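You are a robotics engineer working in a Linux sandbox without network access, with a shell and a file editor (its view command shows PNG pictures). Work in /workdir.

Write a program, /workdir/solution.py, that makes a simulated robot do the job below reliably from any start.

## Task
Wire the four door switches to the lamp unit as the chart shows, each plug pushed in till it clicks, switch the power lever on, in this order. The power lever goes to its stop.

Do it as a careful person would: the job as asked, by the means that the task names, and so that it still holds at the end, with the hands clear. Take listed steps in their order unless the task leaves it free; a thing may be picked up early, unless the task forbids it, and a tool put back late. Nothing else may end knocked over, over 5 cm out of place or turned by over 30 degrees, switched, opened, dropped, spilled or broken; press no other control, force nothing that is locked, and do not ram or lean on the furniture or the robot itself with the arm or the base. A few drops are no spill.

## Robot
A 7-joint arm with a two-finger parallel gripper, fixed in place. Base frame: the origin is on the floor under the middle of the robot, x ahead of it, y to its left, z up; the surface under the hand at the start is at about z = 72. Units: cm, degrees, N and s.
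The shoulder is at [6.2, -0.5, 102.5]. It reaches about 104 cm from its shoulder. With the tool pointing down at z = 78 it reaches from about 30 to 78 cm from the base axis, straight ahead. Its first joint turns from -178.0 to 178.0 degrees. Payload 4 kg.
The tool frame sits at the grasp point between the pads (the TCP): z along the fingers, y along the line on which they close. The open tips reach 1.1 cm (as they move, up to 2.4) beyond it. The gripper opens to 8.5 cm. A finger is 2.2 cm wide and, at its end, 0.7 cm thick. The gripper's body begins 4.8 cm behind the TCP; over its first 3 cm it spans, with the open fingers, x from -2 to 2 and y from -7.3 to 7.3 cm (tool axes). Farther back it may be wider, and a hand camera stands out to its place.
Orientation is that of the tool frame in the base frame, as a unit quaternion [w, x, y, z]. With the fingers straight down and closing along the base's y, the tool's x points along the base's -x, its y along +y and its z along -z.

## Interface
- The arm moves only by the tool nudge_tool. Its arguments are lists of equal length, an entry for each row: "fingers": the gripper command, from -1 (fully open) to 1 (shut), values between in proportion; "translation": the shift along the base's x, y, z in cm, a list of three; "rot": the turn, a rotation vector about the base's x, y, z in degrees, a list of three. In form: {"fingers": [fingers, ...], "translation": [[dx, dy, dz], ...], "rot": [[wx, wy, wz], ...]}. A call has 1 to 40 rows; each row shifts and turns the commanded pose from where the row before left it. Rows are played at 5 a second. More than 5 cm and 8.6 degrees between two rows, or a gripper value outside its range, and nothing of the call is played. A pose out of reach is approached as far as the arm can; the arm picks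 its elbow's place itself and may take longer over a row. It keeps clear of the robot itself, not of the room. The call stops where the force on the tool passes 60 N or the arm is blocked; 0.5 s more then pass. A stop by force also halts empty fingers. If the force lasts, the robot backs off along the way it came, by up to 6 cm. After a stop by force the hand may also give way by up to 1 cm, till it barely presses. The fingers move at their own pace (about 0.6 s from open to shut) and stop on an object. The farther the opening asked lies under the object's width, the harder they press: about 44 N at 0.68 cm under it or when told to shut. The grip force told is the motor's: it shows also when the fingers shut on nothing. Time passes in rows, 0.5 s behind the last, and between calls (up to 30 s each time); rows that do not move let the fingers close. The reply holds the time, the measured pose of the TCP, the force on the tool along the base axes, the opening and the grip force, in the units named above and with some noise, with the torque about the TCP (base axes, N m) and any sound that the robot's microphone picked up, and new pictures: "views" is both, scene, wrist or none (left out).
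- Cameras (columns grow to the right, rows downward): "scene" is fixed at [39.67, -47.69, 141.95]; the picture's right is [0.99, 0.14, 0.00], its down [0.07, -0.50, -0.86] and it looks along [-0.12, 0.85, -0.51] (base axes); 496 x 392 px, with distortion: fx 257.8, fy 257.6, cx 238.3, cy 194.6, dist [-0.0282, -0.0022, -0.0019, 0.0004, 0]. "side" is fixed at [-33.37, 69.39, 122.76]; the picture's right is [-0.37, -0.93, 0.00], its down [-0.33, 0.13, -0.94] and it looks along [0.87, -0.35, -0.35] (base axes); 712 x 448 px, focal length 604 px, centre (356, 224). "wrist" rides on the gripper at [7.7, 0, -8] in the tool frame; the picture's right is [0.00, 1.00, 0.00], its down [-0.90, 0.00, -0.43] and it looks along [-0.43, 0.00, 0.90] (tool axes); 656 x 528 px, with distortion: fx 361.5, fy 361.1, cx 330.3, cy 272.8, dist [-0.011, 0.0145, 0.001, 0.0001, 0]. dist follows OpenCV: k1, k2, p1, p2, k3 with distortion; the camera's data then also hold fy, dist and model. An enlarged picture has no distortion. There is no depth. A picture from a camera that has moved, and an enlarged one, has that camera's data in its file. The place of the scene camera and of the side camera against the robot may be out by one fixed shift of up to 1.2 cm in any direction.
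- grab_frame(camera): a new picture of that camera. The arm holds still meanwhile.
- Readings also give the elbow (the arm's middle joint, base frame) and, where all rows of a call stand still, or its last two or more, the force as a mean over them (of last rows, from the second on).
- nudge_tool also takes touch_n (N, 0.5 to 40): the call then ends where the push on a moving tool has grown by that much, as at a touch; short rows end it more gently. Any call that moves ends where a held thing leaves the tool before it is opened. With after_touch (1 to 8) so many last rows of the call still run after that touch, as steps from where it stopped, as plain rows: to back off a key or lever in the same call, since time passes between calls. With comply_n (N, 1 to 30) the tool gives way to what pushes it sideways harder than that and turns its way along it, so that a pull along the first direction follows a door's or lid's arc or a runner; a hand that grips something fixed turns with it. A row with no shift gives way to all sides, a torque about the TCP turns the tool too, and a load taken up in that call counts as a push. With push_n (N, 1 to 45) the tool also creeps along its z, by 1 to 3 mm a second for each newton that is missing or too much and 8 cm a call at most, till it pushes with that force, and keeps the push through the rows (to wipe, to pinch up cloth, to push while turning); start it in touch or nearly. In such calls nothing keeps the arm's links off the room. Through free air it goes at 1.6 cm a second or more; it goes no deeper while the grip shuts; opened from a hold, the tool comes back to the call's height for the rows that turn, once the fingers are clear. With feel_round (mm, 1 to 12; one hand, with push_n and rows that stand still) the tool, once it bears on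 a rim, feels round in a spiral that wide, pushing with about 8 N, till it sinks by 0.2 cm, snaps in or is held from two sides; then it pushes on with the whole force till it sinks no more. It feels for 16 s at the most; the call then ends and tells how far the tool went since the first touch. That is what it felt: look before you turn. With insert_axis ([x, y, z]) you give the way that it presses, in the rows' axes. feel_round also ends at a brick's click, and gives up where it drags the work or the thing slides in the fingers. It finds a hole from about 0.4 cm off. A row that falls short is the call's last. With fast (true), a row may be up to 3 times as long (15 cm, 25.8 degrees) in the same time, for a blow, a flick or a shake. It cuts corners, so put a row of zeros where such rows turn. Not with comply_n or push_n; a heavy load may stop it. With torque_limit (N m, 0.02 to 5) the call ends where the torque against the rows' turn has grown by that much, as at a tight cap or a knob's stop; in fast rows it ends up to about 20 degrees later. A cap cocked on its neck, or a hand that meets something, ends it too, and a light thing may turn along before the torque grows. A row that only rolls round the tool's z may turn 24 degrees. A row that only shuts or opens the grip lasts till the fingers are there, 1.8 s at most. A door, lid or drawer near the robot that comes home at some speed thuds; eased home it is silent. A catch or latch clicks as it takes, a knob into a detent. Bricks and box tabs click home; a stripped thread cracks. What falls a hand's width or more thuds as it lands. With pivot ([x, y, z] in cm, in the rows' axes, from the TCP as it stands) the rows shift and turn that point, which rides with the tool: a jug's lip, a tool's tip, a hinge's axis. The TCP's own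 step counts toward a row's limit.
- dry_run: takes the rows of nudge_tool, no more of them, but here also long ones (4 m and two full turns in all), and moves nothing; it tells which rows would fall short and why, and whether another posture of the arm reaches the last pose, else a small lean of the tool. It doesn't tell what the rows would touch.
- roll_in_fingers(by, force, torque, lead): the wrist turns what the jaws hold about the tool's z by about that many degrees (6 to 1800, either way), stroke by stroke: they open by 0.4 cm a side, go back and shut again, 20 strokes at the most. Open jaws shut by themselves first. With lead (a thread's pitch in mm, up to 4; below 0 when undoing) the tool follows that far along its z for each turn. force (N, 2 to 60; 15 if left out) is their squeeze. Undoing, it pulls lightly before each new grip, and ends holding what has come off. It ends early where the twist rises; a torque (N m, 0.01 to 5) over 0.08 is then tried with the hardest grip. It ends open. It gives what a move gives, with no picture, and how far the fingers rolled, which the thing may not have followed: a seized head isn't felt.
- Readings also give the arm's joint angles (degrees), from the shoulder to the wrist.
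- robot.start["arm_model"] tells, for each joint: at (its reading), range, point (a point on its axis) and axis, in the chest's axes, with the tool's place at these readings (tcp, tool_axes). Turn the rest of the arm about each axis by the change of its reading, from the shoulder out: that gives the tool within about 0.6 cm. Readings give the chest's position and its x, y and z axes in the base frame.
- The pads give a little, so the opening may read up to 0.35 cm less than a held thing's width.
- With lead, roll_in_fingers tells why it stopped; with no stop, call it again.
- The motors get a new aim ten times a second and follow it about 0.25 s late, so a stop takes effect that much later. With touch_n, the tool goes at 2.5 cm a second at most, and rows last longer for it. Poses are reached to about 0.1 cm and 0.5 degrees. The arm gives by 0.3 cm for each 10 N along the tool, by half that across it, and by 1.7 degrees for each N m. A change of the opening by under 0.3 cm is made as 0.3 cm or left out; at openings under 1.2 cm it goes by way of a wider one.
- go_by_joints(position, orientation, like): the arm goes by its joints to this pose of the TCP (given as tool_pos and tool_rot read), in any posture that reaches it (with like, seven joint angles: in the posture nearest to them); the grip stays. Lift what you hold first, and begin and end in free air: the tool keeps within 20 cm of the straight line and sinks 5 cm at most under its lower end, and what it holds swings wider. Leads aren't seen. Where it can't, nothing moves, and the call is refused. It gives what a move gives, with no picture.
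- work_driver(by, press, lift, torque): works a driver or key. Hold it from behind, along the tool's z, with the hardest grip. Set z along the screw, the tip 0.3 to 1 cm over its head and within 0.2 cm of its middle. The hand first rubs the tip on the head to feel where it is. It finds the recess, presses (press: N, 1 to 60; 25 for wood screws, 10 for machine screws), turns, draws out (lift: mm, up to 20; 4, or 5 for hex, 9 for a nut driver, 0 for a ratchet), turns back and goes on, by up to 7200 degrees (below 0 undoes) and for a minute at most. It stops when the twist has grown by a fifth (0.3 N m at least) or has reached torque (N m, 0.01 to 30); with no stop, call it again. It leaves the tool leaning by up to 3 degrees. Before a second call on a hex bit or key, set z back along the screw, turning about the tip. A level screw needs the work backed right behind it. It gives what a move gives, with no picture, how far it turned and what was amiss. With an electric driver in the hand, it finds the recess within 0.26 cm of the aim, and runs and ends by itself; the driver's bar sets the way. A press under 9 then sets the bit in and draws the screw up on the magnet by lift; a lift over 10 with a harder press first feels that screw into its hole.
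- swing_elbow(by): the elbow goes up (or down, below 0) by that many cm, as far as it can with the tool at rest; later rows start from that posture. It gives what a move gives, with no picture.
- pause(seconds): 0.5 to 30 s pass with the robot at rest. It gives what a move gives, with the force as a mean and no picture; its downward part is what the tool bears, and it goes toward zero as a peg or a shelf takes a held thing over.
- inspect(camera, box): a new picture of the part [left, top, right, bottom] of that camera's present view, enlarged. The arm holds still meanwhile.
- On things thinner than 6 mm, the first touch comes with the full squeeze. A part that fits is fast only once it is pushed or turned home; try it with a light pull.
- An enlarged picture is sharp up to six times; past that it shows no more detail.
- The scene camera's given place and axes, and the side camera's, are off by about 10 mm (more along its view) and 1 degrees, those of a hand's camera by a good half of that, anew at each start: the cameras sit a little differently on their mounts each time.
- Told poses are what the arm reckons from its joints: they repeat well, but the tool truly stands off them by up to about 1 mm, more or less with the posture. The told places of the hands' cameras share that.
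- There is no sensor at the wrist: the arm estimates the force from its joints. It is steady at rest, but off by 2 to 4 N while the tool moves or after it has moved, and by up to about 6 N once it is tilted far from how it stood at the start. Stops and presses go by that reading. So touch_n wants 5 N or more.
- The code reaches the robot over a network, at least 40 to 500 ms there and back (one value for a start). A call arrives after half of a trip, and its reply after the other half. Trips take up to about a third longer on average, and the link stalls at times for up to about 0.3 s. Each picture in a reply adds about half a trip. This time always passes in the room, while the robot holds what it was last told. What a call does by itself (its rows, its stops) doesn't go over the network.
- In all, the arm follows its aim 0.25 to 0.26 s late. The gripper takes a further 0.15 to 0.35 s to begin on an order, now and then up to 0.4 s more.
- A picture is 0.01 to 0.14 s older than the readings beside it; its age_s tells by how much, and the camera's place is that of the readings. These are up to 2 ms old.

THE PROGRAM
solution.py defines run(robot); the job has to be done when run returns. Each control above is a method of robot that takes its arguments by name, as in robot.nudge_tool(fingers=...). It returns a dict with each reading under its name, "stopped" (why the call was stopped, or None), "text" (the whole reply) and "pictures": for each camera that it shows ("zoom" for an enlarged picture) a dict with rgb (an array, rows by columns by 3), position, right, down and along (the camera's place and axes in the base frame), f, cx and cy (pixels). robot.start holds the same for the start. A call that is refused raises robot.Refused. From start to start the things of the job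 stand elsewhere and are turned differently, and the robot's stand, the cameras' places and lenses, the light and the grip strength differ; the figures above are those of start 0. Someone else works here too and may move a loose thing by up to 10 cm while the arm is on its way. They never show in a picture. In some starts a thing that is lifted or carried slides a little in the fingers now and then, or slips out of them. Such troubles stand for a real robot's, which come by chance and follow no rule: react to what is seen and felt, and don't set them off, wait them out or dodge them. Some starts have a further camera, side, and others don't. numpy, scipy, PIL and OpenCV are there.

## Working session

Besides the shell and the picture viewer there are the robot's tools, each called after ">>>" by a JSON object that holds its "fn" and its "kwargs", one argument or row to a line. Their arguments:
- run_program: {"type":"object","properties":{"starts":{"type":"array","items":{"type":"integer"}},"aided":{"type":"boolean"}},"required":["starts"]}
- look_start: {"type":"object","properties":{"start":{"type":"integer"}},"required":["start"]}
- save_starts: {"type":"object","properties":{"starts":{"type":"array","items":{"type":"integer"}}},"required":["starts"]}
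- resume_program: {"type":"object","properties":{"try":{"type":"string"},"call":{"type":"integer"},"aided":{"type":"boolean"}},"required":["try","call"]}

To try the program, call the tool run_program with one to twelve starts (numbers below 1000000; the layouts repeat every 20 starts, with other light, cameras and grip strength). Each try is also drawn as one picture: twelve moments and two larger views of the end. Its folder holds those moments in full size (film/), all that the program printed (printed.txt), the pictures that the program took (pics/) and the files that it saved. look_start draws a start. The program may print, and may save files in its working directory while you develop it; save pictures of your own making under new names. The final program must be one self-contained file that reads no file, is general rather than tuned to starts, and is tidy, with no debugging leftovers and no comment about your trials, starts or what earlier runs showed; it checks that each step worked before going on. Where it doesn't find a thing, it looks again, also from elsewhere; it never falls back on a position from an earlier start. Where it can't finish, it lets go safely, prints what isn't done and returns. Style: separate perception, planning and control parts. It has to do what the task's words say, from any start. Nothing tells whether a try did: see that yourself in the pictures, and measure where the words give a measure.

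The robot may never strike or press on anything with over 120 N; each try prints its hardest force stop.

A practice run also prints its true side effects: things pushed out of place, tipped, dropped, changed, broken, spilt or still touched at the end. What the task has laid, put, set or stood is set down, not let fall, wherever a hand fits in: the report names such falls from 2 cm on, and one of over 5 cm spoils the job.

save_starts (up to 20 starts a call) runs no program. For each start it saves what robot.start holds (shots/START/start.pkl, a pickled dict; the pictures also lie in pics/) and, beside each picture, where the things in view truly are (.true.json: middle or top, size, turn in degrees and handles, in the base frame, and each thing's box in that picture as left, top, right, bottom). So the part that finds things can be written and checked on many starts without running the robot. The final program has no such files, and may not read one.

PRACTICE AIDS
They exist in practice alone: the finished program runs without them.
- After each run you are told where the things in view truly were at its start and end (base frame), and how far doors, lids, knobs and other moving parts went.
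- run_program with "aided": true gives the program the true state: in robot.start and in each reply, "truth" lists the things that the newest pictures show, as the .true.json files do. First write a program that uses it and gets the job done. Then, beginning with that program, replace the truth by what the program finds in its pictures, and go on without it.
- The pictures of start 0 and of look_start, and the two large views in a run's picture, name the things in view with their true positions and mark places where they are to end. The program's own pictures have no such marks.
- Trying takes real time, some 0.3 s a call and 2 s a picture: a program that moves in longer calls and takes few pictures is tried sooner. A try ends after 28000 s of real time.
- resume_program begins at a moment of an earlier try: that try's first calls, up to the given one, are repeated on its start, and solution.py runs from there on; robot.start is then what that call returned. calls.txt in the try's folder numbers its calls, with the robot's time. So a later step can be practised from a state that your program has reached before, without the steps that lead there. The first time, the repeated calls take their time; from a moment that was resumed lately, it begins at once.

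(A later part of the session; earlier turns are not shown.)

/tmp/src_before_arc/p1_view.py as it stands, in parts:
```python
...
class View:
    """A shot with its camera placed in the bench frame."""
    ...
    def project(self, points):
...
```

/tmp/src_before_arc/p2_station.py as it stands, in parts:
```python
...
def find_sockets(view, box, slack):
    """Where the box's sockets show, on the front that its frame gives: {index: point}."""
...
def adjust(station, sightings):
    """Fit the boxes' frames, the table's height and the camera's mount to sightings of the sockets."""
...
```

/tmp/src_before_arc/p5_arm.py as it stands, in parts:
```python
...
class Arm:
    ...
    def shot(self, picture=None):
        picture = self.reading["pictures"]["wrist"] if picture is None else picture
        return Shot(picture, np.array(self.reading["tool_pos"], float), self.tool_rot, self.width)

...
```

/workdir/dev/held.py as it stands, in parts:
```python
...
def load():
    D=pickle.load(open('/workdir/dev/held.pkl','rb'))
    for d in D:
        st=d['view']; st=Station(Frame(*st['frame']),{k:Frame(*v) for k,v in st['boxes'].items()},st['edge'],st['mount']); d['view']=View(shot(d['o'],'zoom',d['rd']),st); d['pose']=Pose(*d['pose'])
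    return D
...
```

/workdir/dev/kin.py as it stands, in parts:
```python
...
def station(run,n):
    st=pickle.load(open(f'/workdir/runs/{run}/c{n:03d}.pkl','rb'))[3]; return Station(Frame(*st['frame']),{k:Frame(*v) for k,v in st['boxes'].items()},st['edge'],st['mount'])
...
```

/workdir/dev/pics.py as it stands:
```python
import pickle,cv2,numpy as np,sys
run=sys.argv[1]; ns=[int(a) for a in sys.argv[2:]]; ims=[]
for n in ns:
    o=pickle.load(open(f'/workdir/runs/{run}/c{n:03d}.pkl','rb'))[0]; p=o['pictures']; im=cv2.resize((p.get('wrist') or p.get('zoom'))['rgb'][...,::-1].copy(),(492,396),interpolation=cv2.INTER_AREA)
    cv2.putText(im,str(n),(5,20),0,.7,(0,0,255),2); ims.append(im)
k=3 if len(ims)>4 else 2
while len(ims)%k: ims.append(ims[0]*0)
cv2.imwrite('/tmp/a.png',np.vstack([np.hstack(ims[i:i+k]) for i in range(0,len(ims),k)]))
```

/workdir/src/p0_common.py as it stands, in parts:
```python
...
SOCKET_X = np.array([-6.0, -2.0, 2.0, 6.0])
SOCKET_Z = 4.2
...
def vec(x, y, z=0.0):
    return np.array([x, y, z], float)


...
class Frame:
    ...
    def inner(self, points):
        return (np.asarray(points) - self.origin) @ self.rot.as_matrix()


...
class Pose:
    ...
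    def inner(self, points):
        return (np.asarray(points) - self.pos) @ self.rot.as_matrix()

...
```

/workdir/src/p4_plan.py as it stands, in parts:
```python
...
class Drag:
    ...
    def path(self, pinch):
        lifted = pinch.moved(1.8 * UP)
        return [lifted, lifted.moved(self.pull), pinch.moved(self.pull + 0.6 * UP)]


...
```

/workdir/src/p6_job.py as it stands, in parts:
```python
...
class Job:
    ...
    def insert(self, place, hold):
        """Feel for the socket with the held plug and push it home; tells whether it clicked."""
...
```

>>> {"fn": "run_program", "kwargs": {
  "starts": [47,48,49,50,51,52,53,54],
  "aided": true
}}

```text
start 47: the program ran to its end; ended at 622 s after 335 calls; force stops 0; side effects: none; picture: runs/028_start47/film.png
truly, at the start (base frame, cm): green test lead middle [65.3, 34.9, 72.2]; green plug middle [73.8, 43.2, 72.6], turned -57.0 degrees; green plug middle [76.3, 39.4, 72.6], turned -57.0 degrees; red test lead middle [38.0, 50.6, 72.2]; red plug middle [26.0, 50.5, 72.6], turned 80.0 degrees; red plug middle [26.9, 55.0, 72.6], turned 80.0 degrees; white test lead middle [41.9, 42.1, 72.2]; white plug middle [53.8, 42.3, 72.6], turned -100.0 degrees; white plug middle [53.0, 37.7, 72.6], turned -100.0 degrees; yellow test lead middle [32.9, 72.1, 72.2]; yellow plug middle [43.0, 79.0, 72.6], turned -74.0 degrees; yellow plug middle [44.2, 74.5, 72.6], turned -74.0 degrees; power lever middle [57.7, 44.5, 81.1], turned to -22.0 degrees (shut -22.0, open 22.0)
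truly, at the end (base frame, cm): green test lead middle [40.8, 47.9, 75.3]; green plug middle [36.3, 61.7, 76.1], turned 135.0 degrees; green plug middle [54.7, 43.3, 76.2], turned -45.0 degrees; red test lead middle [45.6, 30.9, 69.0]; red plug middle [41.2, 28.7, 52.1], turned 8.0 degrees; red plug middle [60.3, 37.7, 76.2], turned -45.0 degrees; white test lead middle [39.7, 42.9, 74.0]; white plug middle [41.9, 56.1, 76.2], turned -45.0 degrees; white plug middle [51.8, 46.2, 76.2], turned -45.0 degrees; yellow test lead middle [44.6, 40.7, 74.4]; yellow plug middle [57.5, 40.5, 76.2], turned -45.0 degrees; yellow plug middle [44.8, 53.2, 76.2], turned -45.0 degrees; power lever middle [57.7, 44.5, 81.1], turned to -22.0 degrees (shut -22.0, open 22.0); round mirror knob middle [19.5, 66.8, 72.8], turned -45.0 degrees; green unlock button middle [14.9, 70.7, 73.0], turned -51.0 degrees; white guide frame middle [20.2, 78.1, 74.1], turned -47.0 degrees
truly, parts that move: power lever turns from -22 (shut) to 22 (open) degrees: -22 at the start, -22 to -22 on the way, -22 at the end
Not done: the red lead is not plugged in at both ends.
Not done: the power is not switched on.
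real 417 cpu 58

start 48: the program ran to its end; ended at 759 s after 330 calls; force stops 0; side effects: none; picture: runs/028_start48/film.png
truly, at the start (base frame, cm): green test lead middle [55.8, -15.4, 72.2]; green plug middle [67.5, -13.0, 72.6], turned -90.0 degrees; green plug middle [67.5, -17.6, 72.6], turned -90.0 degrees; red test lead middle [54.1, 15.4, 72.2]; red plug middle [45.6, 23.8, 72.6], turned 34.0 degrees; red plug middle [49.4, 26.4, 72.6], turned 34.0 degrees; white test lead middle [54.9, 8.8, 72.4]; white plug middle [51.5, -2.8, 72.6], turned 148.0 degrees; white plug middle [47.6, -0.4, 72.6], turned 148.0 degrees; yellow test lead middle [58.1, 37.2, 72.2]; yellow plug middle [69.8, 39.2, 72.6], turned -91.0 degrees; yellow plug middle [69.7, 34.6, 72.6], turned -92.0 degrees; power lever middle [62.2, 0.7, 81.1], turned to -22.0 degrees (shut -22.0, open 22.0)
truly, at the end (base frame, cm): green test lead middle [52.1, 15.1, 75.5]; green plug middle [59.3, 2.0, 76.2], turned -90.0 degrees; green plug middle [59.3, 28.0, 76.2], turned -90.0 degrees; red test lead middle [53.3, 9.3, 74.9]; red plug middle [59.3, -6.0, 76.2], turned -90.0 degrees; red plug middle [59.3, 24.0, 76.2], turned 90.0 degrees; white test lead middle [55.4, 15.5, 74.4]; white plug middle [59.3, 20.0, 76.2], turned -90.0 degrees; white plug middle [59.3, 6.0, 76.2], turned -90.0 degrees; yellow test lead middle [50.7, 7.6, 74.5]; yellow plug middle [59.3, -2.0, 76.2], turned -90.0 degrees; yellow plug middle [59.3, 16.0, 76.2], turned -90.0 degrees; power lever middle [62.2, -0.7, 81.1], turned to 22.0 degrees (shut -22.0, open 22.0); wiring chart middle [89.6, 2.2, 85.3], turned -89.0 degrees; scrap tray middle [60.0, -26.0, 74.0], turned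 -90.0 degrees
truly, parts that move: power lever turns from -22 (shut) to 22 (open) degrees: -22 at the start, -22 to 22 on the way, 22 at the end
real 514 cpu 47

start 49: the program ran to its end; ended at 1657 s after 750 calls; force stops 0; side effects: none; picture: runs/028_start49/film.png
truly, at the start (base frame, cm): green test lead middle [59.3, -11.4, 72.2]; green plug middle [71.4, -12.3, 72.6], turned -114.0 degrees; green plug middle [69.6, -16.5, 72.6], turned -114.0 degrees; red test lead middle [49.3, 14.7, 72.2]; red plug middle [47.5, 26.5, 72.6], turned -2.0 degrees; red plug middle [52.1, 26.4, 72.6], turned -2.0 degrees; white test lead middle [55.6, 12.0, 72.2]; white plug middle [58.8, 0.6, 72.6], turned -175.0 degrees; white plug middle [54.3, 0.2, 72.6], turned -175.0 degrees; yellow test lead middle [55.3, 33.1, 72.2]; yellow plug middle [65.1, 39.3, 72.6], turned -62.0 degrees; yellow plug middle [67.3, 35.3, 72.6], turned -62.0 degrees; power lever middle [62.2, 0.7, 81.1], turned to -22.0 degrees (shut -22.0, open 22.0); round mirror knob middle [51.0, 43.5, 72.8], turned -90.0 degrees
truly, at the end (base frame, cm): green test lead middle [50.7, 14.6, 74.2]; green plug middle [59.2, 2.0, 76.2], turned -90.0 degrees; green plug middle [59.3, 28.0, 76.2], turned 90.0 degrees; red test lead middle [54.0, 9.3, 74.7]; red plug middle [59.3, 24.0, 76.2], turned 91.0 degrees; red plug middle [59.3, -6.0, 76.1], turned -91.0 degrees; white test lead middle [56.6, 17.2, 73.1]; white plug middle [58.8, 0.8, 72.6], turned -175.0 degrees; white plug middle [59.3, 20.0, 76.2], turned -90.0 degrees; yellow test lead middle [51.1, 14.7, 75.3]; yellow plug middle [56.2, 28.0, 72.9], turned -113.0 degrees; yellow plug middle [59.3, 16.0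, 76.2], turned -90.0 degrees; power lever middle [62.2, 0.7, 81.1], turned to -22.0 degrees (shut -22.0, open 22.0); round mirror knob middle [51.0, 43.5, 72.8], turned -90.0 degrees; green unlock button middle [50.5, 49.5, 73.0], turned -96.0 degrees; white guide frame middle [59.5, 51.0, 74.1], turned -92.0 degrees
truly, parts that move: power lever turns from -22 (shut) to 22 (open) degrees: -22 at the start, -22 to -22 on the way, -22 at the end
Not done: the white lead is not plugged in at both ends.
Not done: the yellow lead is not plugged in at both ends.
Not done: the power is not switched on.
real 1030 cpu 200

start 50: the program ran to its end; ended at 563 s after 241 calls; force stops 0; side effects: none; picture: runs/028_start50/film.png
truly, at the start (base frame, cm): green test lead middle [54.0, 24.7, 72.2]; green plug middle [59.3, 34.9, 72.6], turned -31.0 degrees; green plug middle [63.3, 32.5, 72.6], turned -31.0 degrees; red test lead middle [23.3, 33.9, 72.2]; red plug middle [14.2, 41.7, 72.6], turned 39.0 degrees; red plug middle [17.8, 44.5, 72.6], turned 39.0 degrees; white test lead middle [33.1, 22.4, 72.2]; white plug middle [44.9, 23.7, 72.6], turned -95.0 degrees; white plug middle [44.5, 19.1, 72.6], turned -95.0 degrees; yellow test lead middle [22.9, 65.8, 72.2]; yellow plug middle [24.5, 77.2, 72.6], turned -11.0 degrees; yellow plug middle [29.0, 76.3, 72.6], turned -11.0 degrees; power lever middle [43.5, 37.4, 81.1], turned to -22.0 degrees (shut -22.0, open 22.0); round mirror knob middle [5.3, 59.7, 72.8], turned -45.0 degrees
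truly, at the end (base frame, cm): green test lead middle [25.5, 38.9, 75.1]; green plug middle [40.5, 36.3, 76.2], turned -45.0 degrees; green plug middle [22.1, 54.7, 76.2], turned -45.0 degrees; red test lead middle [30.1, 35.7, 74.0]; red plug middle [25.0, 51.8, 76.2], turned -45.0 degrees; red plug middle [46.2, 30.6, 76.2], turned -45.0 degrees; white test lead middle [25.2, 36.2, 73.8]; white plug middle [27.8, 49.0, 76.2], turned -45.0 degrees; white plug middle [37.7, 39.1, 76.2], turned -45.0 degrees; yellow test lead middle [31.1, 35.0, 74.1]; yellow plug middle [43.3, 33.4, 76.2], turned -45.0 degrees; yellow plug middle [30.6, 46.2, 76.2], turned -45.0 degrees; power lever middle [44.5, 36.4, 81.1], turned to 22.0 degrees (shut -22.0, open 22.0); wiring chart middle [54.1, 66.3, 85.3], turned -47.0 degrees; scrap tray middle [60.8, 17.0, 74.0], turned -45.0 degrees
truly, parts that move: power lever turns from -22 (shut) to 22 (open) degrees: -22 at the start, -22 to 22 on the way, 22 at the end
real 400 cpu 37

start 51: the program ran to its end; ended at 1893 s after 961 calls; force stops 0; side effects: none; picture: runs/028_start51/film.png
truly, at the start (base frame, cm): green test lead middle [50.8, 19.8, 72.2]; green plug middle [55.9, 30.5, 72.6], turned -37.0 degrees; green plug middle [59.6, 27.8, 72.6], turned -37.0 degrees; red test lead middle [26.6, 45.1, 72.2]; red plug middle [16.8, 51.4, 72.6], turned 53.0 degrees; red plug middle [19.6, 55.1, 72.6], turned 53.0 degrees; white test lead middle [26.4, 29.5, 72.2]; white plug middle [37.4, 24.9, 72.6], turned -124.0 degrees; white plug middle [34.9, 21.1, 72.6], turned -124.0 degrees; yellow test lead middle [11.4, 54.2, 72.2]; yellow plug middle [18.2, 62.6, 72.6], turned -32.0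 degrees; yellow plug middle [22.1, 60.2, 72.6], turned -32.0 degrees; power lever middle [43.5, 37.4, 81.1], turned to -22.0 degrees (shut -22.0, open 22.0); scrap tray middle [60.8, 17.0, 74.0], turned -45.0 degrees
truly, at the end (base frame, cm): green test lead middle [24.9, 34.9, 74.7]; green plug middle [40.5, 36.3, 76.2], turned -45.0 degrees; green plug middle [15.4, 45.3, 72.8], turned 147.0 degrees; red test lead middle [27.3, 44.7, 72.2]; red plug middle [18.1, 51.7, 72.6], turned 51.0 degrees; red plug middle [20.3, 54.5, 72.6], turned 54.0 degrees; white test lead middle [17.7, 35.8, 72.3]; white plug middle [29.8, 31.4, 72.6], turned -125.0 degrees; white plug middle [18.2, 48.1, 72.7], turned -18.0 degrees; yellow test lead middle [29.7, 25.3, 72.1]; yellow plug middle [19.6, 33.1, 72.8], turned -73.0 degrees; yellow plug middle [43.3, 33.4, 76.2], turned 135.0 degrees; power lever middle [43.5, 37.4, 81.1], turned to -22.0 degrees (shut -22.0, open 22.0); scrap tray middle [60.8, 17.0, 74.0], turned -45.0 degrees; wiring chart middle [56.2, 67.4, 85.3], turned -48.0 degrees
truly, parts that move: power lever turns from -22 (shut) to 22 (open) degrees: -22 at the start, -22 to -22 on the way, -22 at the end
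Not done: the white lead is not plugged in at both ends.
Not done: the red lead is not plugged in at both ends.
Not done: the yellow lead is not plugged in at both ends.
Not done: the green lead is not plugged in at both ends.
Not done: the power is not switched on.
real 1175 cpu 388

start 52: the program ran to its end; ended at 723 s after 265 calls; force stops 0; side effects: none; picture: runs/028_start52/film.png
truly, at the start (base frame, cm): green test lead middle [61.1, 24.0, 72.2]; green plug middle [65.7, 34.6, 72.6], turned -26.0 degrees; green plug middle [69.8, 32.5, 72.6], turned -26.0 degrees; red test lead middle [33.1, 44.0, 72.2]; red plug middle [22.0, 48.3, 72.6], turned 58.0 degrees; red plug middle [24.4, 52.2, 72.6], turned 58.0 degrees; white test lead middle [43.7, 30.7, 72.2]; white plug middle [52.9, 23.1, 72.6], turned -141.0 degrees; white plug middle [49.3, 20.2, 72.6], turned -141.0 degrees; yellow test lead middle [25.9, 65.0, 72.2]; yellow plug middle [35.9, 72.0, 72.6], turned -74.0 degrees; yellow plug middle [37.2, 67.6, 72.6], turned -74.0 degrees; power lever middle [50.6, 37.4, 81.1], turned to -22.0 degrees (shut -22.0, open 22.0)
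truly, at the end (base frame, cm): green test lead middle [32.8, 39.3, 75.5]; green plug middle [47.6, 36.3, 76.2], turned -45.0 degrees; green plug middle [29.2, 54.7, 76.2], turned -45.0 degrees; red test lead middle [38.7, 37.8, 74.3]; red plug middle [32.0, 51.8, 76.2], turned 135.0 degrees; red plug middle [53.2, 30.6, 76.2], turned -45.0 degrees; white test lead middle [35.1, 41.3, 74.3]; white plug middle [34.9, 49.0, 76.2], turned -44.0 degrees; white plug middle [44.8, 39.1, 76.2], turned -45.0 degrees; yellow test lead middle [37.6, 33.6, 74.3]; yellow plug middle [50.4, 33.4, 76.2], turned -45.0 degrees; yellow plug middle [37.7, 46.1, 76.2], turned -45.0 degrees; power lever middle [51.5, 36.4, 81.1], turned to 22.0 degrees (shut -22.0, open 22.0); scrap tray middle [67.9, 17.0, 74.0], turned -45.0 degrees; wiring chart middle [61.4, 70.4, 85.3], turned -41.0 degrees
truly, parts that move: power lever turns from -22 (shut) to 22 (open) degrees: -22 at the start, -22 to 22 on the way, 22 at the end
real 439 cpu 36

start 53: the program ran to its end; ended at 87 s after 58 calls; force stops 0; side effects: none; picture: runs/028_start53/film.png
truly, at the start (base frame, cm): green test lead middle [69.1, -12.4, 72.2]; green plug middle [81.3, -11.8, 72.6], turned -106.0 degrees; green plug middle [80.0, -16.2, 72.6], turned -106.0 degrees; red test lead middle [57.2, 19.5, 72.3]; red plug middle [53.9, 31.0, 72.6], turned 5.0 degrees; red plug middle [58.5, 31.4, 72.6], turned 5.0 degrees; white test lead middle [57.1, 4.8, 72.2]; white plug middle [56.8, -7.1, 72.6], turned 167.0 degrees; white plug middle [52.3, -6.1, 72.6], turned 167.0 degrees; yellow test lead middle [75.1, 39.2, 72.2]; yellow plug middle [87.2, 40.5, 72.6], turned -103.0 degrees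; yellow plug middle [86.2, 36.0, 72.6], turned -103.0 degrees; power lever middle [67.2, 0.7, 81.1], turned to -22.0 degrees (shut -22.0, open 22.0); round mirror knob middle [56.0, 43.5, 72.8], turned -90.0 degrees; green unlock button middle [55.5, 49.5, 73.0], turned -96.0 degrees; red lock button middle [55.0, 55.5, 73.0], turned -82.0 degrees
truly, at the end (base frame, cm): green test lead middle [69.1, -12.4, 72.2]; green plug middle [81.3, -11.8, 72.6], turned -106.0 degrees; green plug middle [80.0, -16.2, 72.6], turned -106.0 degrees; red test lead middle [57.2, 19.5, 72.3]; red plug middle [53.9, 31.0, 72.6], turned 5.0 degrees; red plug middle [58.5, 31.4, 72.6], turned 5.0 degrees; white test lead middle [57.1, 4.8, 72.2]; white plug middle [56.8, -7.1, 72.6], turned 167.0 degrees; white plug middle [52.3, -6.1, 72.6], turned 167.0 degrees; yellow test lead middle [75.1, 39.2, 72.2]; yellow plug middle [87.2, 40.5, 72.6], turned -103.0 degrees; yellow plug middle [86.2, 36.0, 72.6], turned -103.0 degrees; power lever middle [67.2, 0.7, 81.1], turned to -22.0 degrees (shut -22.0, open 22.0); round mirror knob middle [56.0, 43.5, 72.8], turned -90.0 degrees; scrap tray middle [65.0, -26.0, 74.0], turned -90.0 degrees; green unlock button middle [55.5, 49.5, 73.0], turned -96.0 degrees
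truly, parts that move: power lever turns from -22 (shut) to 22 (open) degrees: -22 at the start, -22 to -22 on the way, -22 at the end
Stopped: the sockets could not be measured
Not done: the white lead is not plugged in at both ends.
Not done: the red lead is not plugged in at both ends.
Not done: the yellow lead is not plugged in at both ends.
Not done: the green lead is not plugged in at both ends.
Not done: the power is not switched on.
real 44 cpu 9

start 54: the program ran to its end; ended at 102 s after 66 calls; force stops 0; side effects: none; picture: runs/028_start54/film.png
truly, at the start (base frame, cm): green test lead middle [61.4, 26.8, 73.3]; green plug middle [67.4, 34.2, 72.6], turned -50.0 degrees; green plug middle [70.3, 30.7, 72.6], turned -50.0 degrees; red test lead middle [24.3, 43.6, 72.2]; red plug middle [16.7, 52.8, 72.6], turned 28.0 degrees; red plug middle [20.7, 55.0, 72.6], turned 28.0 degrees; white test lead middle [49.8, 30.9, 72.2]; white plug middle [58.7, 23.0, 72.6], turned -143.0 degrees; white plug middle [55.0, 20.2, 72.6], turned -143.0 degrees; yellow test lead middle [31.7, 66.3, 72.3]; yellow plug middle [41.6, 71.9, 72.6], turned -61.0 degrees; yellow plug middle [43.8, 67.8, 72.6], turned -61.0 degrees; power lever middle [54.1, 40.9, 81.1], turned to -22.0 degrees (shut -22.0, open 22.0)
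truly, at the end (base frame, cm): green test lead middle [61.4, 26.8, 73.3]; green plug middle [67.4, 34.2, 72.6], turned -50.0 degrees; green plug middle [70.3, 30.7, 72.6], turned -50.0 degrees; red test lead middle [24.3, 43.6, 72.2]; red plug middle [16.7, 52.8, 72.6], turned 28.0 degrees; red plug middle [20.7, 55.0, 72.6], turned 28.0 degrees; white test lead middle [49.8, 30.9, 72.2]; white plug middle [58.7, 23.0, 72.6], turned -143.0 degrees; white plug middle [55.0, 20.2, 72.6], turned -143.0 degrees; yellow test lead middle [31.7, 66.3, 72.3]; yellow plug middle [41.6, 71.9, 72.6], turned -61.0 degrees; yellow plug middle [43.8, 67.8, 72.6], turned -61.0 degrees; power lever middle [54.1, 40.9, 81.1], turned to -22.0 degrees (shut -22.0, open 22.0); round mirror knob middle [15.9, 63.3, 72.8], turned -45.0 degrees; green unlock button middle [11.3, 67.2, 73.0], turned -51.0 degrees; scrap tray middle [71.4, 20.5, 74.0], turned -45.0 degrees
truly, parts that move: power lever turns from -22 (shut) to 22 (open) degrees: -22 at the start, -22 to -22 on the way, -22 at the end
Stopped: the sockets could not be measured
Not done: the white lead is not plugged in at both ends.
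Not done: the red lead is not plugged in at both ends.
Not done: the yellow lead is not plugged in at both ends.
Not done: the green lead is not plugged in at both ends.
Not done: the power is not switched on.
real 38 cpu 3
```

```bash
cd /workdir; for r in 028_start53 028_start54; do grep -E "views|calibrate|DRY|go_by" runs/$r/log.txt | sed 's/ q[-0-9 ]*//; s/  */ /g' | cut -c1-90 | head -14; done; python3 dev/pics.py 028_start54 $(ls runs/028_start54/c*.pkl | sed 's/.*c0*//; s/.pkl//' | head -9)
```

```text
 3 t8.3 go_by0 [-0.02 7.96 36.08] y0 p-0.2 r-0 F[-1 1 1] w8.51 g0
 5 t10.0 nudge1 [-0.02 8.04 35.93] y-0 p0.1 r0 F[-1 1 1] w8.51 g0{'views': 'wrist'} 
 7 t13.8 nudge1 [-21.14 -4.64 16.34] y0 p10.2 r-0 F[-2 0 0] w8.51 g0{'views': 'wrist'} 
 9 t16.7 nudge1 [-0.01 -4.32 16.34] y-0 p9.9 r-0 F[-1 0 0] w8.51 g0{'views': 'wrist'} 
 11 t19.8 nudge1 [-5.24 -6.37 14.11] y-40 p30.0 r0 F[0 0 1] w8.51 g0{'views': 'wrist'} 
 14 t39.8 go_by0 [ -1.51 -10.04 36.06] y-0 p0.2 r0 F[ 0 1 -1] w8.51 g0
 16 t42.6 nudge1 [ 1.35 -1.71 16.86] y41 p-0.2 r-0 F[-1 0 0] w8.51 g0{'views': 'wrist'} 
 18 t45.4 nudge1 [-15.78 -6.59 14.14] y40 p30.0 r0 F[-1 0 0] w8.51 g0{'views': 'wrist'} 
 21 t50.4 nudge1 [-22.52 -1.99 16.94] y-40 p-0.1 r-0 F[ 0 -1 0] w8.51 g0{'views': 'wrist'}
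 23 t53.2 nudge1 [-10.65 -9.14 22.85] y-0 p10.1 r0 F[-2 -1 0] w8.51 g0{'views': 'wrist'} 
= calibrate [, inf] 
 25 t59.5 nudge1 [-20.78 -5.7 16.35] y0 p10.0 r-0 F[0 0 0] w8.51 g0{'views': 'wrist'} 
 27 t62.6 nudge1 [ 0.04 -4.4 16.41] y0 p10.0 r-0 F[-1 0 0] w8.51 g0{'views': 'wrist'} 
 29 t65.6 nudge1 [-5.24 -6.27 14.17] y-40 p29.7 r0 F[-2 1 0] w8.51 g0{'views': 'wrist'} 
 3 t17.8 go_by0 [ 4.14 8.04 35.94] y0 p-0.1 r-0 F[-1 -2 0] w8.52 g0
 5 t20.1 nudge1 [ 0.03 7.96 36.02] y0 p0.2 r0 F[-1 -1 0] w8.52 g0{'views': 'wrist'} 
 7 t23.8 nudge1 [-21.46 -4.23 16.4 ] y-0 p9.7 r0 F[-1 0 0] w8.52 g0{'views': 'wrist'} 
 9 t27.1 nudge1 [ 0.01 -4.36 16.35] y-0 p10.1 r-0 F[-2 0 1] w8.52 g0{'views': 'wrist'} 
 11 t30.6 nudge1 [-5.33 -6.29 14.13] y-40 p30.0 r0 F[-3 0 0] w8.52 g0{'views': 'wrist'} 
! DRY row_2,_3,_4,_5_(row_2:_joint_7_at_its_end_(1_is_at_t
 14 t48.1 go_by0 [-3.03 -8.88 35.95] y0 p0.1 r0 F[-2 -1 -1] w8.52 g0
 16 t51.2 nudge1 [ 1.38 -1.74 16.96] y40 p-0.0 r0 F[-1 -1 0] w8.52 g0{'views': 'wrist'} 
 18 t54.4 nudge1 [-16.08 -6.17 14.17] y40 p29.9 r-0 F[-2 0 0] w8.52 g0{'views': 'wrist'} 
 21 t59.9 nudge1 [-22.91 -1.54 16.9 ] y-40 p-0.1 r-0 F[-2 -1 0] w8.52 g0{'views': 'wrist'}
 23 t63.1 nudge1 [-10.76 -8.91 22.91] y-0 p9.9 r0 F[-2 0 -1] w8.52 g0{'views': 'wrist'} 
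= calibrate [, inf] 
 25 t66.4 nudge1 [-21.44 -4.29 16.33] y-0 p9.9 r0 F[-1 0 -1] w8.52 g0{'views': 'wrist'} 
 27 t69.6 nudge1 [-0.05 -4.28 16.37] y0 p10.1 r-0 F[-2 0 -1] w8.52 g0{'views': 'wrist'} 
```

View /tmp/a.png

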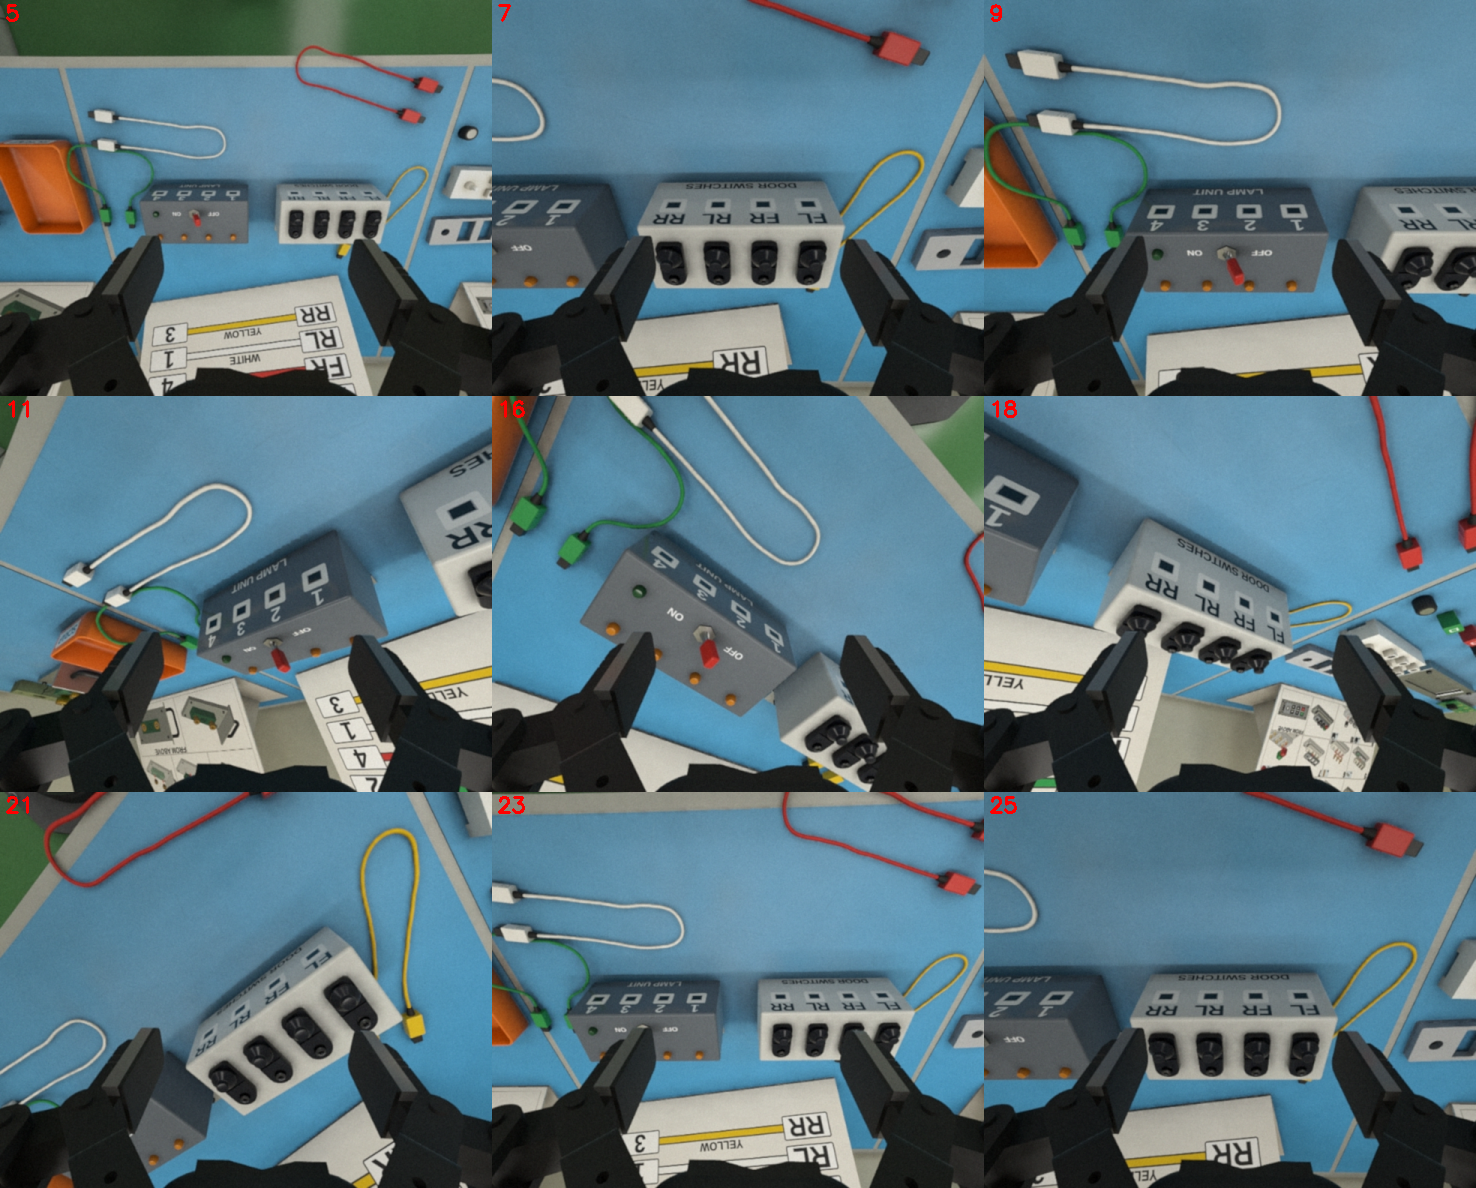

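```bash
cd /workdir/dev && cat kin.py | head -12; cat > /tmp/t.py <<'E'
import sys; sys.path.insert(0,'/workdir/dev')
from replay import *
for run in ('028_start54','028_start53'):
    st=station(run,7); L=lambda i:shot(pickle.load(open(f'/workdir/runs/{run}/c{i:03d}.pkl','rb'))[0])
    shots=[L(i) for i in (7,9,11,16,18,21,23,5)]
    for batch, slack in ((shots[:2], 1.9), (shots, 1.0), (shots, 0.3)):
        sightings = []
        for (k,view), name in product(enumerate([View(s, st) for s in batch]), st.boxes):
            holes = find_sockets(view, st.boxes[name], slack)
            if holes and slack>1.5: print(run,slack,k,name,{i:(st.boxes[name].inner(p)-vec(SOCKET_X[i],0,SOCKET_Z))[[0,2]] for i,p in holes.items()})
            if len(holes) >= (2 if slack < 1.5 else 4):
                sightings.append((view.shot, name, {index: view.project(point) for index, point in holes.items()}))
        if not sightings: break
        st,m=adjust(st,sightings); print(' ->',[(n,len(h)) for _,n,h in sightings],m,st.mount,st.frame,st.boxes['door'])
E
python3 /tmp/t.py
```

```text
from lib import *
import re
class Kin:
    def __init__(s,m): s.at=np.array(m['at']); s.p=np.array(m['point']); s.a=np.array(m['axis']); s.a/=norm(s.a)[:,None]; s.tcp=np.array(m['tcp']); s.R=np.array(m['tool_axes']).T
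    def fk(s,q):
        R=np.eye(3); t=np.zeros(3); P=[];A=[]
        for i in range(7):
            P.append(R@s.p[i]+t); A.append(R@s.a[i]); Ri=Rot.from_rotvec(s.a[i]*np.radians(q[i]-s.at[i])).as_matrix()
            t=t+R@(s.p[i]-Ri@s.p[i]); R=R@Ri
        x=R@s.tcp+t; P=np.array(P);A=np.array(A)
        return x+[0,0,102.5],R@s.R,np.vstack([np.cross(A,x-P).T,A.T]),P+[0,0,102.5]
    def solve(s,q,x,R,W=np.ones(7),it=8):
028_start54 1.9 0 lamp {0: array([-0.61,  0.23]), 1: array([-0.98,  0.27])}
028_start54 1.9 0 door {0: array([-0.09, -0.84]), 1: array([-0.02, -0.33])}
028_start54 1.9 1 lamp {0: array([1.04, 0.84]), 1: array([0.7 , 0.88]), 2: array([0.32, 0.92])}
028_start54 1.9 1 door {2: array([1.67, 0.96]), 3: array([1.76, 1.45])}
028_start53 1.9 0 lamp {0: array([-1.27,  0.65]), 1: array([-1.5 ,  0.65])}
028_start53 1.9 0 door {1: array([-0.78,  1.07]), 2: array([-1.18,  1.07])}
028_start53 1.9 1 lamp {0: array([0.24, 0.59]), 1: array([-0.07,  0.58]), 2: array([-0.36,  0.57]), 3: array([-0.62,  0.56])}
028_start53 1.9 1 door {3: array([0.58, 1.03])}
 -> [('lamp', 4)] 0.005813552001354309 [-0.    0.12 -0.17 -0.    0.01  0.  ] Frame(origin=array([65.01, -0.84, 71.39]), yaw=np.float64(-90.0488955880994)) Frame(origin=array([-20.77,  -1.48,   0.  ]), yaw=np.float64(0.29553498001350376))
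 -> [('lamp', 2), ('door', 2), ('lamp', 4), ('lamp', 4), ('lamp', 4), ('door', 2), ('lamp', 4), ('lamp', 4), ('door', 2)] 0.02425508340429886 [ 0.69  0.25 -0.61 -0.01  0.01  0.  ] Frame(origin=array([64.96, -0.02, 71.89]), yaw=np.float64(-90.04099387223607)) Frame(origin=array([-20.67,  -1.33,   0.  ]), yaw=np.float64(-0.8395606160513042))
 -> [('lamp', 2), ('lamp', 4), ('lamp', 4), ('lamp', 4), ('lamp', 4), ('lamp', 4)] 0.011270500868805251 [ 0.67  0.18 -0.55 -0.01  0.01  0.  ] Frame(origin=array([64.96, -0.05, 71.81]), yaw=np.float64(-90.03676838885552)) Frame(origin=array([-20.7 ,  -1.32,   0.  ]), yaw=np.float64(-0.8437860994318621))
```

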